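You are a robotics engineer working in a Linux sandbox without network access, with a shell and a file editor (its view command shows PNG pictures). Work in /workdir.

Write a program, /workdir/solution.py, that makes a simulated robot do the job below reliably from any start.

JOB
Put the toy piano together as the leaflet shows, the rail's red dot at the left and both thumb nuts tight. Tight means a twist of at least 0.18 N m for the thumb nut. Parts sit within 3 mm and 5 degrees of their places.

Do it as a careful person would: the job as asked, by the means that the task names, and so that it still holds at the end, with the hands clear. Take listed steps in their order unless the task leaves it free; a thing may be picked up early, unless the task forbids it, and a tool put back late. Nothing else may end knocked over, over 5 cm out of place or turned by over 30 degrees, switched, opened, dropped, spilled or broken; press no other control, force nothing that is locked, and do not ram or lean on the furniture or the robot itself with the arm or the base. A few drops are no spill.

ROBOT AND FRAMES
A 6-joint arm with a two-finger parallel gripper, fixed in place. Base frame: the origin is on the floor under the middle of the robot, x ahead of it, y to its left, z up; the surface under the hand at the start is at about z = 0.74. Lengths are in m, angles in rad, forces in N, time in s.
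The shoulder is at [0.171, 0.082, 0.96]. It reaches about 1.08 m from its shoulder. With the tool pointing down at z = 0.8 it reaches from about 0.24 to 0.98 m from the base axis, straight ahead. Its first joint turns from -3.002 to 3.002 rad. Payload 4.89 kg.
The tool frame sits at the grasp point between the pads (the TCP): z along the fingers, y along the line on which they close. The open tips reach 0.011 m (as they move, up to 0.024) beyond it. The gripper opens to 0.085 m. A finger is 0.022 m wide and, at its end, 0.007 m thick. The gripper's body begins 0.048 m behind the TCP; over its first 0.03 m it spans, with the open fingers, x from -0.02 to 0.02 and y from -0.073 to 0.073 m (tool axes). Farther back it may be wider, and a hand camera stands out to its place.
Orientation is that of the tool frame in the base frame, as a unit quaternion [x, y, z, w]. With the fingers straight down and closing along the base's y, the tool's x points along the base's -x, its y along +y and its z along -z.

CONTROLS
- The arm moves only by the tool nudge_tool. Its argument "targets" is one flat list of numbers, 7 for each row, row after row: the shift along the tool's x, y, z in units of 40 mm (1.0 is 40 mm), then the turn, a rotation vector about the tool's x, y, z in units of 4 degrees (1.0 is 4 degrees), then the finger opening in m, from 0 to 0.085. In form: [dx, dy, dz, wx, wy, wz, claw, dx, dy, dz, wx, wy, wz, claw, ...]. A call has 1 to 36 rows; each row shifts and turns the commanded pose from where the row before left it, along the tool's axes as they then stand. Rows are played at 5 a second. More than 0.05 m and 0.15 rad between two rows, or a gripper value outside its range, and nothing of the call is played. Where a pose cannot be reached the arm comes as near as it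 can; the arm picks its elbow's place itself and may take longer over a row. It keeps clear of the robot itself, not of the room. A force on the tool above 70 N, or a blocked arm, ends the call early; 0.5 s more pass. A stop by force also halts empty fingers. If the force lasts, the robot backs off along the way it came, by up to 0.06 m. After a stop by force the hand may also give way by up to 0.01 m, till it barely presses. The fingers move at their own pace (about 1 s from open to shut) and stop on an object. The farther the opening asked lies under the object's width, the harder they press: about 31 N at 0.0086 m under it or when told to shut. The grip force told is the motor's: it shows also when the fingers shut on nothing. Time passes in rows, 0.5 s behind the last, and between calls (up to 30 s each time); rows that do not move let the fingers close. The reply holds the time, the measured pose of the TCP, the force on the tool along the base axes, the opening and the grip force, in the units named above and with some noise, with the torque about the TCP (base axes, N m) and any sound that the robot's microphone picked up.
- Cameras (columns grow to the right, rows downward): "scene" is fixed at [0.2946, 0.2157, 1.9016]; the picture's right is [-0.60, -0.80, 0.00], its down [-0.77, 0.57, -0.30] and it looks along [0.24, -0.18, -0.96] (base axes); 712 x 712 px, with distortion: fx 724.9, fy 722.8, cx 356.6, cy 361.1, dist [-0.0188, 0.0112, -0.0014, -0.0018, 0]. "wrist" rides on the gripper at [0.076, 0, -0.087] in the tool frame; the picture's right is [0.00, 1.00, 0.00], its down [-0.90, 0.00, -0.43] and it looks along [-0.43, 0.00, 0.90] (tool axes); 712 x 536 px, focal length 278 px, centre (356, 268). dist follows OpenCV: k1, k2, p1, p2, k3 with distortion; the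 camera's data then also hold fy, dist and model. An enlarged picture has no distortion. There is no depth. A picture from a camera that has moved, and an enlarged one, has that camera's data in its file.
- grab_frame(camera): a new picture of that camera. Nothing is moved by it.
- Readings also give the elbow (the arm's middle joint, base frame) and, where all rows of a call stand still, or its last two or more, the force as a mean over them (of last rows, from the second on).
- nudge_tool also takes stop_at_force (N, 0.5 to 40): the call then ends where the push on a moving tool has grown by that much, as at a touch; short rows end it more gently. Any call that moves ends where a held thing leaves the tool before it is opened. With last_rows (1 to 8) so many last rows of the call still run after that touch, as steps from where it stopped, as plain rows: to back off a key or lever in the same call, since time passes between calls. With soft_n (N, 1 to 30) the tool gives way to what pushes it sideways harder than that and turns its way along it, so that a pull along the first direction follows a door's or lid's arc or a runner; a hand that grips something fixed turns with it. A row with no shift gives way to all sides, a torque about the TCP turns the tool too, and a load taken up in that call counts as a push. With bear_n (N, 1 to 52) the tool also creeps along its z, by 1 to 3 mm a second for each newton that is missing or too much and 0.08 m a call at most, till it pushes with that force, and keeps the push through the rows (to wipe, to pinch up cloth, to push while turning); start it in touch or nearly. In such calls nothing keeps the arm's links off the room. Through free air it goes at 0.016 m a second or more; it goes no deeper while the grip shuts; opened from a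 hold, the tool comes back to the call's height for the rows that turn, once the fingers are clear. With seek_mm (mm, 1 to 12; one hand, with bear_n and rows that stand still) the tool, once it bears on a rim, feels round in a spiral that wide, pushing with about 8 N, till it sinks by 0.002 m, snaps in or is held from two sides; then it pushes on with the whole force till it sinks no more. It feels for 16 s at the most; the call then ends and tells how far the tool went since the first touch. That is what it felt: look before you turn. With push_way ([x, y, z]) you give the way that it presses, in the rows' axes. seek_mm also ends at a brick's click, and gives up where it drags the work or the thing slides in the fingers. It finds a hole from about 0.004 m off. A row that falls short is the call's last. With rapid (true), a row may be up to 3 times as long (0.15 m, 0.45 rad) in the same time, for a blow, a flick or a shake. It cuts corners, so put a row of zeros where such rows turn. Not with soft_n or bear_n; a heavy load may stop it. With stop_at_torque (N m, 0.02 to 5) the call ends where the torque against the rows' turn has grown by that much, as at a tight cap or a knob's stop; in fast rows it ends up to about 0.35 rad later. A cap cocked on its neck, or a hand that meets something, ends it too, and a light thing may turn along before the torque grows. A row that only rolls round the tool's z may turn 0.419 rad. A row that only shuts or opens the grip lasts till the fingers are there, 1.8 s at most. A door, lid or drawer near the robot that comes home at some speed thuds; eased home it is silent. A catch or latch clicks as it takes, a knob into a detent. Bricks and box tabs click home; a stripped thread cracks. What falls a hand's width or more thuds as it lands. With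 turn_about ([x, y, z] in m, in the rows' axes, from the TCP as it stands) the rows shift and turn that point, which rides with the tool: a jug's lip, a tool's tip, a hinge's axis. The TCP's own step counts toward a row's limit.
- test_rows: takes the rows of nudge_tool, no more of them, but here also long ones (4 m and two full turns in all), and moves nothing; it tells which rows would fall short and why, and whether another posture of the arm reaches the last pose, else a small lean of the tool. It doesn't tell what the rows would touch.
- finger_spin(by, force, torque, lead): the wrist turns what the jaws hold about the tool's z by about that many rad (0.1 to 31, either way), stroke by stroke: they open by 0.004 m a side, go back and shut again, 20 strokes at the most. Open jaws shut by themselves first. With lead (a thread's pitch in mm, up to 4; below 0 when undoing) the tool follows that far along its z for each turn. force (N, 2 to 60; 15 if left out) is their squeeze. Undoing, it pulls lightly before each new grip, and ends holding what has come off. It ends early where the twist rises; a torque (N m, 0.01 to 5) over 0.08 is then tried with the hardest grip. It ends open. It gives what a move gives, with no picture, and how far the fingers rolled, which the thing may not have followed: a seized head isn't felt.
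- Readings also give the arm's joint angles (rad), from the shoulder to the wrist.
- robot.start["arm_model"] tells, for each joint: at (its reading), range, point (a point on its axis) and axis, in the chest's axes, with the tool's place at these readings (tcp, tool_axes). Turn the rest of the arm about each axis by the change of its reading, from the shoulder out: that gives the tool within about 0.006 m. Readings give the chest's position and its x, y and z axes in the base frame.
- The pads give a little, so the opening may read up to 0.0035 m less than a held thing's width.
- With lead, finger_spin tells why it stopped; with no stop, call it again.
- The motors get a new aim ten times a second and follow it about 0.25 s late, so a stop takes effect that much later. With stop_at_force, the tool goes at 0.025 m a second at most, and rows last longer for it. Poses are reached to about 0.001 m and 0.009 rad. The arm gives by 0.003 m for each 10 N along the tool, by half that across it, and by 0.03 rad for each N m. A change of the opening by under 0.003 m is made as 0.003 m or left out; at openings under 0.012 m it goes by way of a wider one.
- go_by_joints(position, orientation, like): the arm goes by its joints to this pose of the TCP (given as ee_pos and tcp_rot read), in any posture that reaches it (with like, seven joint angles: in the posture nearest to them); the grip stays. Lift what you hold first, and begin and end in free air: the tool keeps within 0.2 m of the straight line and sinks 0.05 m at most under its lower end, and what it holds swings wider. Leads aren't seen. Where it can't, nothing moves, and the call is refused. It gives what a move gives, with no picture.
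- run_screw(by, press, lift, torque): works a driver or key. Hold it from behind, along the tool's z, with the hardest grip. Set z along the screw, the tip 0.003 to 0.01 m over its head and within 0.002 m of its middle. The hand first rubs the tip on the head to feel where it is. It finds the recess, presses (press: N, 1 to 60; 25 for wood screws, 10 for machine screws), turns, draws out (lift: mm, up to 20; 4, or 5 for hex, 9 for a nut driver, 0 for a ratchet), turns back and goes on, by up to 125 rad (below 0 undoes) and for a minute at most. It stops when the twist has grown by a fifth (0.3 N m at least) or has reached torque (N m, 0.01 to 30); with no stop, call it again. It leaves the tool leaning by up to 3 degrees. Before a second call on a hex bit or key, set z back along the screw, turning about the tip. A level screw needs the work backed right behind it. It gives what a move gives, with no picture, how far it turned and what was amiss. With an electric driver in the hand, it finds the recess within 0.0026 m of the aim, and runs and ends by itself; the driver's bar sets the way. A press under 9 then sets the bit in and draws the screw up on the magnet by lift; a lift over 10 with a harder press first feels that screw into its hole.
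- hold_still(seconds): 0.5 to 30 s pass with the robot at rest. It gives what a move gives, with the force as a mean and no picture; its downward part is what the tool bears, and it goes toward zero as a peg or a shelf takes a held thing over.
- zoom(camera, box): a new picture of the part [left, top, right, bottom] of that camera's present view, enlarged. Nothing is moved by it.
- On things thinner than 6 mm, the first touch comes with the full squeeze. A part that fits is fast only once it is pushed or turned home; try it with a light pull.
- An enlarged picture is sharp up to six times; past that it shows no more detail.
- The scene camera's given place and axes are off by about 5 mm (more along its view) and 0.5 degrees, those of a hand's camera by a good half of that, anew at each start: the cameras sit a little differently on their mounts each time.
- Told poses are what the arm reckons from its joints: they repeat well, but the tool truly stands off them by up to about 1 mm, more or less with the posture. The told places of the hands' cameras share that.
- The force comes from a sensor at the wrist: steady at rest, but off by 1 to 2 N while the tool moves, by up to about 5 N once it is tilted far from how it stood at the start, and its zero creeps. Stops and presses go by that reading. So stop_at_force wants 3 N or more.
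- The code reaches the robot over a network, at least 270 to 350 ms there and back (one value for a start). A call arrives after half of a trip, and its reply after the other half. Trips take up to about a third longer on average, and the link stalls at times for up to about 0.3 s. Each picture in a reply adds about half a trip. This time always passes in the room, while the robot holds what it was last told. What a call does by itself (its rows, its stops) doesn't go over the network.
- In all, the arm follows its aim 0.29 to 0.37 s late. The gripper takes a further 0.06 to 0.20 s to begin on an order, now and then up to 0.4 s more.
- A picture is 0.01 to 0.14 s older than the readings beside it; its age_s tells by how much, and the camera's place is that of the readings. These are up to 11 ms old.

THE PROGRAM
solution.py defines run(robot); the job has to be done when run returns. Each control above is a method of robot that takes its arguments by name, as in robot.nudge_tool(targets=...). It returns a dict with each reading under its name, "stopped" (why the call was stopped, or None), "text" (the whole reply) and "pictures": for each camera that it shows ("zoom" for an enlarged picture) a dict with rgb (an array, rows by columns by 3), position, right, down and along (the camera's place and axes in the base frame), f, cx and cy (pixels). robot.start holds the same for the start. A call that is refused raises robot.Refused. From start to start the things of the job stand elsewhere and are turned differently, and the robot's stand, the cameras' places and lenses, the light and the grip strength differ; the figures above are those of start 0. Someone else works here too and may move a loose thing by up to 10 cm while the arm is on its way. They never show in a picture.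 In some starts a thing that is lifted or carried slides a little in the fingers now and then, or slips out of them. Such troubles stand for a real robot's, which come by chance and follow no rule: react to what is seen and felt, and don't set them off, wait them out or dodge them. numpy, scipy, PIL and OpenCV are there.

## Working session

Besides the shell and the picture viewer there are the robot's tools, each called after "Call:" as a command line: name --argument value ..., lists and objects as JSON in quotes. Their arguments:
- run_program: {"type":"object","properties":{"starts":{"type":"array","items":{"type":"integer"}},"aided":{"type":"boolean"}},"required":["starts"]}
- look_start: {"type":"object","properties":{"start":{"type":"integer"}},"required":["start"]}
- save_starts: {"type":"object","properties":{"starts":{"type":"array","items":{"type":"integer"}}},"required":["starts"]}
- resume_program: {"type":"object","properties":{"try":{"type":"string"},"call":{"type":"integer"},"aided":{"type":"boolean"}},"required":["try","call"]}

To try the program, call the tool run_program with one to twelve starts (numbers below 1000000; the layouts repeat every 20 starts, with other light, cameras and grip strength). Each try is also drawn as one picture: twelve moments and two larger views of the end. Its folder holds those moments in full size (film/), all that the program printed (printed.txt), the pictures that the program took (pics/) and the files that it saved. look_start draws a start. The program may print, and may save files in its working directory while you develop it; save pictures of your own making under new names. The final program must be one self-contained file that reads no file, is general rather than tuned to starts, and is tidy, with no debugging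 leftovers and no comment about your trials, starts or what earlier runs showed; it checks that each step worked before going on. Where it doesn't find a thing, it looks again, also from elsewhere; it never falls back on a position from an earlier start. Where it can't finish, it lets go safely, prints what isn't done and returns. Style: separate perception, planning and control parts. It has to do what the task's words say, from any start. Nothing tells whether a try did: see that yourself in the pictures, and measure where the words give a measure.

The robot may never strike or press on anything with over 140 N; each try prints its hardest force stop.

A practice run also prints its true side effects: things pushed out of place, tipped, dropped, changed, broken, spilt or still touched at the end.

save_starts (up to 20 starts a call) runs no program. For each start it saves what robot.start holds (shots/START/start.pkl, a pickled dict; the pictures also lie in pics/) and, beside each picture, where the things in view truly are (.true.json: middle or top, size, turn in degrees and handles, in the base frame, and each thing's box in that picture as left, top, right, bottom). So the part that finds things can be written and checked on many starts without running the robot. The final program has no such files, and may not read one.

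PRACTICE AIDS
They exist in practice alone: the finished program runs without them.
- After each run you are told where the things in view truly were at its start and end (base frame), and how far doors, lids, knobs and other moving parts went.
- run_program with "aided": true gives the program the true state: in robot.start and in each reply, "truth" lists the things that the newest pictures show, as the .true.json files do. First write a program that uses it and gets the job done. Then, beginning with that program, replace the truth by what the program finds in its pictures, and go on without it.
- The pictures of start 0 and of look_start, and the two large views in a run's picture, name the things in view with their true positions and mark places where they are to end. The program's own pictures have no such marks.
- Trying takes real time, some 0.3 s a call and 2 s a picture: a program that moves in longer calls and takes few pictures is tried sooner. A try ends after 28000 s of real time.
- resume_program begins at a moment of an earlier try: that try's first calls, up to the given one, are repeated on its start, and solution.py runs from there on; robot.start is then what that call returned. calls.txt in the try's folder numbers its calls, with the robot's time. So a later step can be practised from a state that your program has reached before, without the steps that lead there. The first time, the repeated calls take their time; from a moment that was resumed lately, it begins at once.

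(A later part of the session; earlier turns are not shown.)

View /tmp/m.png

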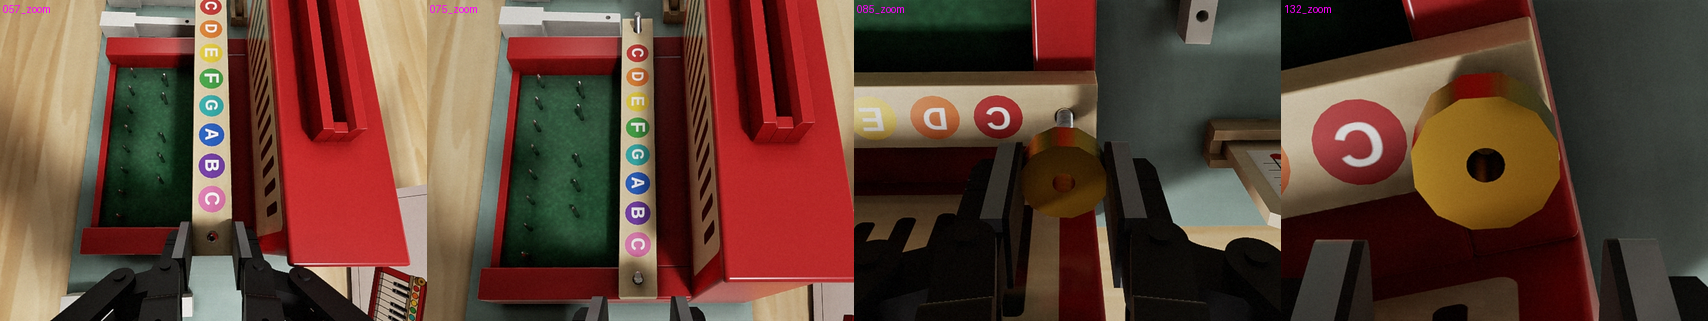

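```bash
cd /workdir; ls; ls dev dev/src; wc -l dev/src/*.py; cat dev/src/a_geometry.py dev/src/b_models.py
```

```text
backup
dev
pics
runs
shots
solution.py
start0
dev:
ba.py
basic.py
build.sh
cal.pkl
calib.py
collect.py
devtools.py
lib.py
mont.py
pics.py
resume.sh
resume.txt
src
x1.py
x2.py

dev/src:
a_geometry.py
b_models.py
c1_fitting.py
c2_finding.py
d1_routes.py
d2_grips.py
e_control.py
f_job.py
  160 dev/src/a_geometry.py
  167 dev/src/b_models.py
  227 dev/src/c1_fitting.py
  239 dev/src/c2_finding.py
  178 dev/src/d1_routes.py
  225 dev/src/d2_grips.py
   97 dev/src/e_control.py
  230 dev/src/f_job.py
 1523 total
import functools
import itertools
import operator

import cv2
import numpy as np
from scipy.spatial import ConvexHull
from scipy.spatial.transform import Rotation

# =============================================================================
# Geometry. Lengths are in mm, angles in degrees, poses are 4 x 4 matrices.
# =============================================================================

X, Y, Z = np.eye(3)


def pose(position=(0, 0, 0), axes=None):
    matrix = np.eye(4)
    matrix[:3, 3] = position
    if axes is not None:
        matrix[:3, :3] = axes
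    return matrix


def shift(x=0.0, y=0.0, z=0.0):
    return pose((x, y, z))


def turn(axis, degrees):
    return pose(axes=Rotation.from_rotvec(np.radians(degrees) * np.asarray(axis, float)).as_matrix())


def inverse(matrix):
    return pose(-matrix[:3, :3].T @ matrix[:3, 3], matrix[:3, :3].T)


def carry(matrix, points):
    return np.asarray(points, float) @ matrix[:3, :3].T + matrix[:3, 3]


def step(vector):
    """The pose for a shift (first three numbers) and a rotation vector (last three)."""
    return pose(vector[:3], Rotation.from_rotvec(np.radians(vector[3:])).as_matrix())


def difference(start, end):
    """The step that leads from one pose to another, in the axes of the first."""
    relative = inverse(start) @ end
    return np.r_[relative[:3, 3], np.degrees(Rotation.from_matrix(relative[:3, :3]).as_rotvec())]


def nearest_rotation(matrix):
    left, _, right = np.linalg.svd(matrix)
    return left @ right


def unit(vector):
    return vector / np.linalg.norm(vector, axis=-1, keepdims=True)


def heading(vector):
    return np.degrees(np.arctan2(vector[1], vector[0]))


def wrapped(degrees):
    return (degrees + 180) % 360 - 180


def first(items):
    return next(filter(None, items), None)


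def box(xs, ys, zs):
    return np.array(list(itertools.product(xs, ys, zs)), float)


def prism(outline, ends, axis):
    """Corners of a flat outline drawn out along one axis (0, 1 or 2)."""
    return np.array([np.insert(np.array(point, float), axis, end) for end in ends for point in outline])


def ring(x, y, radius, sides=16):
    angles = 2 * np.pi * (np.arange(sides) + 0.5) / sides
    return np.c_[x + radius * np.cos(angles), y + radius * np.sin(angles)]


class Solid:
    """The convex hull of some corners."""

    def __init__(self, corners):
        hull = ConvexHull(corners)
        self.corners, planes = hull.points[hull.vertices], hull.equations
        self.planes = planes[np.unique(planes.round(4) + 0.0, axis=0, return_index=True)[1]]

    def distance(self, points):
        """Negative inside; outside, at most the true distance."""
        return (points @ self.planes[:, :3].T + self.planes[:, 3]).max(axis=-1)

    def edges(self):
        """Two corner numbers and two face normals for each edge."""
        on_face = np.abs(self.corners @ self.planes[:, :3].T + self.planes[:, 3]) < 1e-4
        for a, b in itertools.combinations(range(len(self.planes)), 2):
            shared = np.flatnonzero(on_face[:, a] & on_face[:, b])
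            if len(shared) == 2:
                yield shared[0], shared[1], self.planes[a, :3], self.planes[b, :3]

    def hides(self, eye, points, margin):
        """Whether the sight lines from the eye to the points pass through the solid, grown by margin."""
        at_eye = self.planes[:, :3] @ eye + self.planes[:, 3] - margin
        slope = (points - eye) @ self.planes[:, :3].T
        slope[np.abs(slope) < 1e-9] = 1e-9
        crossing = -at_eye / slope
        enters = np.where(slope < 0, crossing, 0).max(axis=1)
        leaves = np.where(slope > 0, crossing, 1).min(axis=1)
        return np.maximum(enters, 0) < np.minimum(leaves, 1)


class Shape:
    """Convex solids with points along their visible edges and along outlines drawn on their faces.

    Spots tell one side from another: a point that is poor in blue, a bluer one near it, and their face's normal.
    """

    def __init__(self, solids, marks=(), spots=(), spacing=2.5):
        self.spots = np.array(spots, float).reshape(-1, 3, 3)
        self.solids = [Solid(corners) for corners in solids]
        self.corners = np.vstack([solid.corners for solid in self.solids])
        self.low, self.high = self.corners.min(axis=0), self.corners.max(axis=0)
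        self.middle = (self.low + self.high) / 2
        self.radius = np.linalg.norm(self.high - self.low) / 2
        lines = [(solid.corners[i], solid.corners[j], one, other)
                 for solid in self.solids for i, j, one, other in solid.edges()]
        for outline, normal in marks:
            lines += [(a, b, normal, normal) for a, b in zip(outline, np.roll(outline, 1, axis=0))]
        rows = []
        for a, b, one, other in lines:
            count = max(1, round(np.linalg.norm(b - a) / spacing))
            rows += [(a + (b - a) * (k + 0.5) / count, unit(b - a), one, other) for k in range(count)]
        points, along, one, other = np.array(rows).transpose(1, 0, 2)
        free = np.ones(len(points), bool)
        for face, neighbour in ((one, other), (other, one)):
            inward = np.cross(face, along)
            inward *= -np.sign((inward * neighbour).sum(axis=1, keepdims=True).round(6))
            free &= self.distance(points + 0.1 * face + 0.2 * inward) > 0
        self.points, self.along, self.normals = points, along, np.stack([one, other], 1)
        self.keep(free)

    def keep(self, chosen):
        self.points, self.along, self.normals = self.points[chosen], self.along[chosen], self.normals[chosen]

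    def distance(self, points):
        return np.min([solid.distance(points) for solid in self.solids], axis=0)

    def hides(self, eye, points, margin):
        hidden = np.zeros(len(points), bool)
        sight = unit(points - eye)
        near = np.linalg.norm(np.cross(sight, self.middle - eye), axis=1) < self.radius + abs(margin)
        if near.any():
            hidden[near] = np.any([solid.hides(eye, points[near], margin) for solid in self.solids], axis=0)
        return hidden


# =============================================================================
# Models of the kit and of the hand.
# Kit axes: x to the player's right, y away from the player, z up.
# =============================================================================

KEY_PITCH = 23.5
PIN_ROW = 13.0        # y of the pins under the keys' tails, and of the studs
FELT_TOP = 16.0
CHEEK_TOP = 34.0
STUD_X = 107.0
STUD_TOP = 60.0
LID_TOP = 128.0
SLOT_Y = 73.8
MAT_THICKNESS = 9.0
TABLE_HEIGHT = 740.0


def hole(x, y, radius, z, normal):
    return prism(ring(x, y, radius), [z], 2), normal


def white_key(left_notch, right_notch):
    """The origin is the lower end of the hole through the tail."""
    height, half, tail = 16.8, 11.1, 5.5
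    if left_notch or right_notch:
        solids = [box((-half, half), (-108.1, -65.2), (0, height)),
                  box((-tail if left_notch else -half, tail if right_notch else half), (-65.2, 11.9), (0, height))]
    else:
        solids = [box((-half, half), (-108.1, 11.9), (0, height))]
    holes = [(0, height, Z), (0, 0, -Z), (-89, 0, -Z)]
    return Shape(solids, [hole(0, y, 2.4, z, normal) for y, z, normal in holes],
                 [((0, y, z), (0, y - 7, z), normal) for y, z, normal in holes])


def sharp_key():
    sides = (-5.4, 5.4)
    raised = prism([(-63.4, 0), (-15, 0), (-15, 27.8), (-61.4, 27.8), (-63.4, 24.2)], sides, 0)
    return Shape([raised, box(sides, (-15, 11.9), (0, 16.8))],
                 [hole(0, 0, 2.5, 16.8, Z), hole(0, 0, 2.5, 0, -Z), hole(0, -51, 2.5, 0, -Z)], spacing=1.8)


def key_rail():
    holes = [hole(x, 0, 3.6, z, normal) for x in (-STUD_X, STUD_X) for z, normal in ((13.8, Z), (0, -Z))]
    dots = [hole((k - 3.5) * KEY_PITCH, 0, 9.2, 13.8, Z) for k in range(8)]
    warm_end = [((-k * KEY_PITCH + 6.5, 0, 13.8), (k * KEY_PITCH + 6.5, 0, 13.8), Z) for k in (1.5, 2.5, 3.5)]
    return Shape([box((-118.9, 118.9), (-12.9, 12.9), (0, 13.8))], holes + dots, warm_end)


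def thumb_nut():
    """A twelve-sided knob, its flats square to x and y, on a round boss."""
    return Shape([prism(ring(0, 0, 13.05, 12), (4.5, 15.5), 2), prism(ring(0, 0, 9, 12), (0, 4.5), 2)],
                 [hole(0, 0, 3.25, 15.5, Z), hole(0, 0, 3.25, 0, -Z)], spacing=1.6)


def music_rest():
    half = [(55, 0), (55, 62.2), (40, 71.2), (15, 76.1)]
    sheet = prism([(-48, 18), (48, 18), (48, 60), (-48, 60)], [-3], 1)
    red_notes = [((x, -3, 23.3), (x / 2, -3, 22), -Y) for x in (-36.3, 35.7)]
    return Shape([prism(half + [(-x, z) for x, z in half], (-3, 3), 1)], [(sheet, -Y)], red_notes)


def piano_case():
    inner, outer, cheek = 95.5, 118.5, 33.7
    solids = [box((-inner, inner), (26.4, 52.5), (0, cheek)),
              box((-inner, inner), (-104, -96.8), (0, 20.8)),
              box((-inner, inner), (-96.8, 26.4), (0, FELT_TOP)),
              box((-outer, outer), (52.5, 100.9), (0, 122.7)),
              box((-122.5, 122.5), (48.2, 103.4), (122.7, 127.5))]
    for side in (-1, 1):
        wall = [(3.3, 127.5), (10.3, 127.5), (10.3, 140.1), (5.2, 140.1), (3.3, 137.2)]
        solids += [box((side * inner, side * outer), (-104, 52.5), (0, cheek)),
                   prism([(SLOT_Y + side * y, z) for y, z in wall], (-61.2, 61.2), 0),
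                   box((side * 55.8, side * 61.2), (SLOT_Y - 3.3, SLOT_Y + 3.3), (127.5, 137.2))]
    shape = Shape(solids, spacing=3.0)
    shape.keep(shape.points[:, 2] > 3)
    return shape


def case_pins():
    """The rows of pins and the studs, as obstacles."""
    rows = [box((-84.3, 84.3), (y - 2, y + 2), (FELT_TOP, top)) for y, top in ((PIN_ROW, 32.3), (-76, 28.2))]
    rows.append(box((-72.5, 49), (-40, -36), (FELT_TOP, 32.3)))
    return Shape(rows + [prism(ring(x, PIN_ROW, 3.2, 8), (CHEEK_TOP, STUD_TOP), 2) for x in (-STUD_X, STUD_X)])


SHAPES = {
    "right-notched key": white_key(False, True),
    "twin-notched key": white_key(True, True),
    "left-notched key": white_key(True, False),
    "plain key": white_key(False, False),
    "sharp key": sharp_key(),
    "rail": key_rail(),
    "thumb nut": thumb_nut(),
    "music rest": music_rest(),
    "stand": Shape([box((-61.3, 61.3), (-10.3, 10.3), (0, 11.5))]),
    "mat": Shape([box((-460, 460), (-120, 120), (-MAT_THICKNESS, 0))], spacing=8.0),
    "table": Shape([box((-900, 900), (-700, 700), (-60, -MAT_THICKNESS))], spacing=200.0),
    "leaflet": Shape([prism([(0, -9), (190, 280), (300, -9)], (-80, 620), 0)], spacing=30.0),
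    "case": piano_case(),
    "pins": case_pins(),
}

FULL_OPENING = 85.0
CAMERA_MOUNT = shift(76.4, 0, -86.9) @ turn(Y, -25.537) @ turn(Z, 90)
CAMERA_FOCAL, CAMERA_CENTRE = 278.0, np.array([356.0, 268.0])


def tip_reach(opening):
    """How far the fingertips stand beyond the TCP."""
    return np.sqrt(57.2 ** 2 - (opening / 2 - 5.7) ** 2) - 33.2


@functools.lru_cache(maxsize=None)
def hand_shape(opening, with_camera):
    """Fingers, links, palm and camera in the tool's axes, for an opening in whole mm."""
    tip, face = tip_reach(opening), opening / 2
    pivot = np.array([face + 7.8, tip - 44])
    knuckle = np.array([np.interp(opening, (0, 22, 60, 85), values)
                        for values in ((54.5, 58.2, 61.5, 60.6), (-63, -68.6, -79, -87.1))])

    def link(start, end, radius, half_width):
        return prism(np.vstack([ring(*start, radius, 8), ring(*end, radius, 8)]), (-half_width, half_width), 0)

    finger = [box((-11, 11), (face, face + 7), (tip - 38, tip)),
              prism([(face + 7, tip - 6.5), (face + 10, tip - 6.5), (face + 13.5, tip - 11), (face + 13.5, tip - 44),
                     (face + 7, tip - 44)], (-8, 8), 0),
              link(pivot, pivot + (16.8, -6.3), 7.8, 13.5),
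              link(pivot + (16.8, -6.3), knuckle, 7.8, 13.5),
              link(pivot, (13.5, -77.2), 6.8, 19.5),
              link(knuckle, (31, -84), 9, 7)]
    palm = [(7, 15, -47.5), (19.5, 21, -55.5), (19.5, 42, -80), (19.5, 38, -100)]
    body = [np.vstack([box((-x, x), (-y, y), [z]) for x, y, z in palm]),
            prism(ring(0, 0, 40, 12), (-100, -290), 2),
            box((-55, -30), (-22, 22), (-122, -80))]
    camera = [prism([(88, -80), (97, -106), (73, -117), (63, -91)], (-14, 14), 1),
              prism([(70, -100), (75, -113), (37, -129), (37, -113)], (-8, 8), 1)]
    return Shape(finger + [corners * (1, -1, 1) for corners in finger] + body + camera * with_camera, spacing=4.0)


class Body:
    """A shape at a pose in the robot's base frame."""

    def __init__(self, kind, where, shape=None):
        self.kind, self.pose = kind, where
        self.shape = shape or SHAPES[kind]
        self.worth = 0.0

    @property
    def middle(self):
        return carry(self.pose, self.shape.middle)

    @property
    def corners(self):
        return carry(self.pose, self.shape.corners)

    def distance(self, points):
        return self.shape.distance(carry(inverse(self.pose), points))

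    def hides(self, eye, points, margin):
        back = inverse(self.pose)
        return self.shape.hides(carry(back, eye), carry(back, points), margin)


def hand_at(tool, opening, with_camera=True):
    return Body("hand", tool, hand_shape(round(opening), with_camera))
```

```bash
cd /workdir; cat dev/src/e_control.py dev/src/f_job.py
```

```text
# =============================================================================
# Control: the arm, the fingers and the hand's camera.
# =============================================================================

class Arm:
    """Plays poses as rows of nudge_tool and keeps the latest readings."""

    ROW_SHIFT, ROW_TURN, CALL_ROWS = 46.0, 8.0, 36

    def __init__(self, robot):
        self.robot = robot
        self.claw, self.lens, self.offset = FULL_OPENING, Lens(), np.eye(4)
        self.read(robot.start)

    def read(self, reply):
        self.reading = pose(1000 * np.array(reply["ee_pos"]), Rotation.from_quat(reply["tcp_rot"]).as_matrix())
        self.tool = self.reading @ self.offset
        self.joints = np.array(reply["joint angles"])
        self.opening = 1000 * reply["grip_width"]
        self.force, self.torque = np.array(reply["force"]), np.array(reply["torque"])
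        self.stopped = reply["stopped"]
        return reply

    def play(self, poses, claws=None, **options):
        """One row for each pose. Tells whether all rows ran."""
        claws = [self.claw] * len(poses) if claws is None else claws
        rows = [np.r_[difference(a, b) / (40, 40, 40, 4, 4, 4), claw / 1000]
                for a, b, claw in zip([self.tool] + poses, poses, claws)]
        self.claw = claws[-1]
        for start in range(0, len(rows), self.CALL_ROWS):
            targets = np.ravel(rows[start:start + self.CALL_ROWS]).tolist()
            self.read(self.robot.nudge_tool(targets=targets, **options))
            if self.stopped:
                return False
        return True

    def paced(self, start, leg, pace):
        """Rows along a leg that speed up and slow down, at up to pace times the longest row."""
        poses = [start] + leg
        steps = np.array([difference(a, b) for a, b in zip(poses, leg)])
        effort = np.maximum(np.linalg.norm(steps[:, :3], axis=1) / self.ROW_SHIFT,
                            np.linalg.norm(steps[:, 3:], axis=1) / self.ROW_TURN) / pace
        done = np.r_[0, np.cumsum(effort + 1e-9)]
        if done[-1] < 1e-3:
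            return []
        for count in itertools.count(1):
            speeds = np.minimum(1, 0.35 * np.minimum(np.arange(count) + 1, count - np.arange(count)))
            if speeds.sum() >= done[-1]:
                break
        places = np.interp(np.cumsum(speeds) / speeds.sum() * done[-1], done, np.arange(len(done)))
        indices = np.minimum(places.astype(int), len(leg) - 1)
        return [poses[k] @ step((place - k) * steps[k]) for k, place in zip(indices, places)]

    def travel(self, legs, pace=1.0, claw=None):
        """Follows the legs; the fingers go to claw once the first leg is behind."""
        rows, claws, start = [], [], self.tool
        for leg in legs:
            rows += self.paced(start, leg, pace)
            claws += [self.claw if claw is None or leg is legs[0] else claw] * (len(rows) - len(claws))
            start = leg[-1]
        if claw is not None and abs(claw - self.claw) > 1:
            waits = max(0, 5 - claws.count(claw))
            rows, claws = rows + [start] * waits, claws + [claw] * waits
        return self.play(rows, claws) if rows else True

    def move(self, target, pace=1.0):
        return self.travel([between(self.tool, target, 8)], pace)

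    def settle(self, target, tolerance, points=((0, 0, 0),), tries=4):
        """Corrects the pose until the points, given in the tool's axes, are within tolerance of their level places."""
        for _ in range(tries):
            errors = (carry(self.tool, points) - carry(target, points)) * (1, 1, 0.5)
            if np.linalg.norm(errors, axis=1).max() < tolerance:
                return True
            self.move(target)
        return False

    def feel(self, target, force, stride):
        """Goes straight to the target in short rows. Tells whether it got there without meeting that force."""
        size = difference(self.tool, target)
        count = int(max(np.linalg.norm(size[:3]) / stride, np.linalg.norm(size[3:]) / 2)) + 1
        return self.play(between(self.tool, target, count), stop_at_force=force)

    def grip(self, opening):
        self.play([self.tool], [opening])

    def photograph(self, region=None, opening=None):
        """A view from the hand's camera. From here on the tool's pose is reckoned from that view's."""
        if region is None:
            picture = self.robot.grab_frame(camera="wrist")["pictures"]["wrist"]
        else:
            picture = self.robot.zoom(camera="wrist", box=[round(edge) for edge in region])["pictures"]["zoom"]
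        view = View(picture, self.opening if opening is None else opening, self.lens)
        self.offset, self.tool = inverse(self.reading) @ view.tool, view.tool
        return view


class Setback(Exception):
    """A step didn't go as planned."""


class Carrier:
    """Takes the hand, and the part in it, about the bench."""

    def __init__(self, robot):
        self.arm, self.router = Arm(robot), Router(Kinematics(robot.start))
        self.bench, self.load, self.width = None, None, None

    @property
    def held(self):
        """The load where it is now."""
        return Body(self.load.kind, self.arm.tool @ self.load.pose)

    def try_to_go(self, target, claw=None):
        """Tells whether there was a route."""
        arm, obstacles = self.arm, self.bench.obstacles() if self.bench else []
        opening = self.width if self.load else max(arm.opening, claw or 0)
        legs = self.router.route(arm.tool, arm.joints, target, opening, obstacles, self.load)
        if legs and not arm.travel(legs, 0.7 if self.load else 1.0, claw):
            raise Setback(f"stopped on the way: {arm.stopped}")
        return bool(legs)

    def go(self, target, claw=None):
        if not self.try_to_go(target, claw):
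            raise Setback("no route")

    def photograph(self, points, tool=None):
        """An enlarged view of the points."""
        return self.arm.photograph(framing(self.arm.tool, points), self.width)

    def view_from_afar(self, point, distance, facing, lean):
        """Brings the camera to bear on a point, that way or else from the robot's side. Tells whether it could."""
        outward = self.router.kinematics.bearing(point)
        ways = ((facing, lean), (facing + 20, lean), (outward, 8), (outward, 18), (outward, 30))
        return any(self.try_to_go(aimed(point, distance, *way), FULL_OPENING) for way in ways)


class Scout:
    """Looks for things and keeps the bench up to date."""

    STATIONS = [(x, y, 0) for y, xs in ((-230, (-390, -130, 130, 390)), (-80, (480, 240, -240, -480)),
                                        (70, (-390, -190, 190, 390))) for x in xs]

    def __init__(self, carrier):
        self.carrier, self.arm = carrier, carrier.arm

    def find_piano(self):
        views = []
        for bearing in (-25, -70, 20):
            if self.carrier.view_from_afar(carry(turn(Z, bearing), (650, 0, TABLE_HEIGHT)), 600, bearing, -5):
                views.append(self.arm.photograph())
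                case = find_case(views)
                if case:
                    break
        bench = self.carrier.bench = Bench(case)
        facing, views = heading(case.pose[:3, 1]), []
        for aside, lean in ((0, 5), (-65, 10), (0, 28), (65, 10), (0, -17)):
            if self.carrier.view_from_afar(carry(case.pose, (0, -30, 30)), 280, facing + aside, lean):
                views.append(self.carrier.photograph(case.corners))
        bench.case = calibrate(case, views, self.arm.lens)
        note("case", merit(bench.case, views, ()), difference(np.eye(4), self.arm.lens.offset))

    def survey(self):
        """Looks over the whole bench for the loose parts."""
        bench, views = self.carrier.bench, []
        for station in carry(bench.case.pose, self.STATIONS):
            if self.carrier.view_from_afar(station, 330, heading(bench.case.pose[:3, 1]), -5):
                views.append(self.arm.photograph(CLEAR_VIEW))
        bench.mat, bench.loose = bench.mat or find_mat(views, bench.case), []
        self.find_missing(Chart(bench.case.pose, (-580, 580), (-340, 170), 1.5), views)
        bench.stand = bench.stand or first(stand for body in bench.loose for stand in with_stand(body))

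    def inspect(self, point, radius):
        """Looks closely, from three sides, at what lies within radius of a point."""
        bench, views = self.carrier.bench, []
        middle = carry(inverse(bench.case.pose), point) * (1, 1, 0)
        ground, facing = bench.case.pose @ pose(middle), heading(bench.case.pose[:3, 1])
        for aside, lean in ((0, 0), (-60, 28), (60, 28)):
            if self.carrier.view_from_afar(ground[:3, 3], 160 + radius, facing + aside, lean):
                views.append(self.carrier.photograph(carry(ground, prism(ring(0, 0, radius + 30), [10], 2))))
        for body in [body for body in bench.loose if np.linalg.norm(body.middle - ground[:3, 3]) < radius]:
            bench.loose.remove(body)
            seen = body.pose[2, 2] > 0.9 and recheck(body, views, bench.solids())
            bench.loose += [seen] if seen and seen.worth > SURE else []
        self.find_missing(Chart(ground, (-radius - 70, radius + 70), (-radius - 70, radius + 70), 1.5), views)

    def find_missing(self, chart, views):
        bench = self.carrier.bench
        for family in FAMILIES:
            known = [kind for kind, _ in bench.seated] + [body.kind for body in bench.loose]
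            count = family.count - sum(kind in family.kinds for kind in known)
            if count > 0:
                found = find_parts(family, count, chart, views, bench.mat, bench.solids())
                bench.loose += found
                note("found", len(found), "of", count, *[(b.kind[:5], b.worth, carry(inverse(bench.case.pose), b.middle).round(), b.pose[2, :3]) for b in found if count < 3 or b.worth < .75])


class Fitter:
    """Takes parts and puts them in their places."""

    def __init__(self, carrier):
        self.carrier, self.arm, self.bench = carrier, carrier.arm, carrier.bench
        self.planner = Planner(carrier.router, self.bench)

    def fetch(self, seat):
        """Ends holding a part for the seat."""
        for _ in range(8):
            move = self.planner.next_move(seat)
            if move is None:
                raise Setback(f"no way to take a {seat.kind}")
            part, plan = move
            self.carrier.go(plan.tool @ shift(z=-Planner.STAND_OFF), plan.opening)
            view = self.carrier.photograph(part.corners)
            seen = recheck(part, [view], self.bench.solids(without=[part]))
            note("seen", seen and (seen.kind, seen.worth, difference(part.pose, seen.pose)))
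            self.bench.loose.remove(part)
            if seen is None:
                raise Setback(f"the {part.kind} isn't where it was")
            same = min(alike(seen), key=lambda body: np.abs(difference(plan.body.pose, body.pose)[3:]).max())
            if seen.kind != part.kind or np.abs(difference(plan.body.pose, same.pose)).max() > 10:
                self.bench.loose.append(seen)
                continue
            self.take(same, plan.grip, same.pose @ inverse(plan.body.pose) @ plan.tool)
            if plan.spot is None:
                return
            self.set_down(plan.spot)
        raise Setback(f"couldn't get a {seat.kind}")

    def take(self, body, grip, tool):
        arm, carrier = self.arm, self.carrier
        arm.move(tool @ shift(z=-22), 0.6)
        arm.settle(tool @ shift(z=-22), 0.9)
        if not arm.feel(tool, 8, 5):
            arm.move(arm.tool @ shift(z=-40), 0.5)
            raise Setback("the fingers met something")
        arm.settle(tool, 0.9)
        off = difference(tool, arm.tool) * (1, 0, 1, 0, 1, 0)
        arm.grip(max(0, grip.width - 9))
        note("take", off, arm.opening - grip.width, arm.force)
        if not -4.5 < arm.opening - grip.width < 2:
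            arm.grip(min(FULL_OPENING, arm.opening + 10))
            arm.move(arm.tool @ shift(z=-40), 0.5)
            raise Setback("the grip failed")
        carrier.load, carrier.width = Body(body.kind, inverse(grip.tool @ step(off))), grip.width
        if not arm.move(raised(arm.tool, 25), 0.3):
            raise Setback(f"stopped on lifting: {arm.stopped}")

    def measure(self, with_case=False):
        """Finds how the load sits in the hand, and where the case stands."""
        carrier, bench = self.carrier, self.bench
        held = carrier.held
        around = held.corners
        if with_case:
            around = np.vstack([around + offset for offset in box((-25, 25), (-25, 25), (-20, 0))])
        view = carrier.photograph(around)
        held, solids = carrier.held, bench.solids()
        pads = self.arm.tool @ shift(z=tip_reach(carrier.width) - 3)
        value, found = search(held, [view], solids, (2.5, 0.5, 1.5, 1.5, 3, 1), pads)
        note("  held", value, difference(pads, found.pose @ inverse(held.pose) @ pads), self.arm.force)
        if value < 0.4:
            raise Setback(f"the {held.kind} isn't seen in the hand")
        carrier.load = Body(held.kind, inverse(self.arm.tool) @ found.pose)
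        if with_case:
            case = fit(bench.case, [view], [found, *solids[1:]], (1.5, 1.5, 0.3, 0.02, 0.02, 0.3), 4)
            note("  case", merit(case, [view], [found, *solids[1:]]), difference(bench.case.pose, case.pose))
            bench.case = case

    def let_go(self, margin):
        carrier = self.carrier
        self.arm.grip(min(FULL_OPENING, carrier.width + 2 * margin))
        carrier.load = carrier.width = None

    def set_down(self, spot):
        arm, carrier = self.arm, self.carrier
        carrier.go(raised(spot.pose @ inverse(carrier.load.pose), 25))
        self.measure()
        tool = spot.pose @ inverse(carrier.load.pose)
        arm.move(raised(tool, 6), 0.4)
        touched = not arm.feel(raised(tool, -2), 4, 1)
        note("  down", touched, difference(spot.pose, carrier.held.pose), arm.force)
        self.let_go(5)
        arm.move(arm.tool @ shift(z=-35), 0.4)
        spot.worth = SURE
        self.bench.loose.append(spot)

    def lower_into(self, place, holes, entry, engaged):
        """Lowers the load from the height entry, at which it is just clear, till it is on its pins, and lets go."""
        arm, carrier, bench = self.arm, self.carrier, self.bench

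        def over(height):
            return raised(bench.case.pose @ place @ inverse(carrier.load.pose), height)

        def where():
            return carry(inverse(bench.case.pose @ place) @ carrier.held.pose, holes) - holes

        carrier.go(over(entry + 12))
        for _ in range(4):
            self.measure(with_case=True)
            arm.feel(over(entry), 5, 4)
            n = CALLS[0]
            ok = arm.settle(over(entry), 0.5, carry(carrier.load.pose, holes), 10)
            note("  aim", ok, CALLS[0] - n, where())
            free = arm.feel(over(engaged), 5, 2)
            note("  low", free, where(), arm.force, arm.torque)
            if where()[:, 2].max() < engaged + 1.5:
                self.let_go(2.5)
                arm.move(arm.tool @ shift(z=-45), 0.4)
                return
            arm.move(over(entry + 2), 0.3)
        raise Setback("it doesn't go in")

    def offset_from(self, seat):
        """How far the part at a seat is out of place, as a step, or None if it isn't seen there."""
        view = self.carrier.photograph(seat.corners)
        value, found = search(seat, [view], self.bench.solids(), (1, 1, 4, 3, 2, 1), pose(seat.middle))
        note("  check", value, difference(seat.pose, found.pose))
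        return difference(seat.pose, found.pose) if value > 0.4 else None


WHITE_ORDER = [WHITE_KEYS[k] for k in (0, 1, 2, 0, 1, 1, 2, 3)]
STEPS = ([(kind, shift((k - 3.5) * KEY_PITCH, PIN_ROW, FELT_TOP)) for k, kind in enumerate(WHITE_ORDER)]
         + [("sharp key", shift(k * KEY_PITCH, PIN_ROW, FELT_TOP)) for k in (-3, -2, 0, 1, 2)]
         + [("rail", shift(0, PIN_ROW, CHEEK_TOP))]
         + [("thumb nut", shift(x, PIN_ROW, CHEEK_TOP + 13.8)) for x in (-STUD_X, STUD_X)]
         + [("music rest", shift(0, SLOT_Y, LID_TOP))])
```

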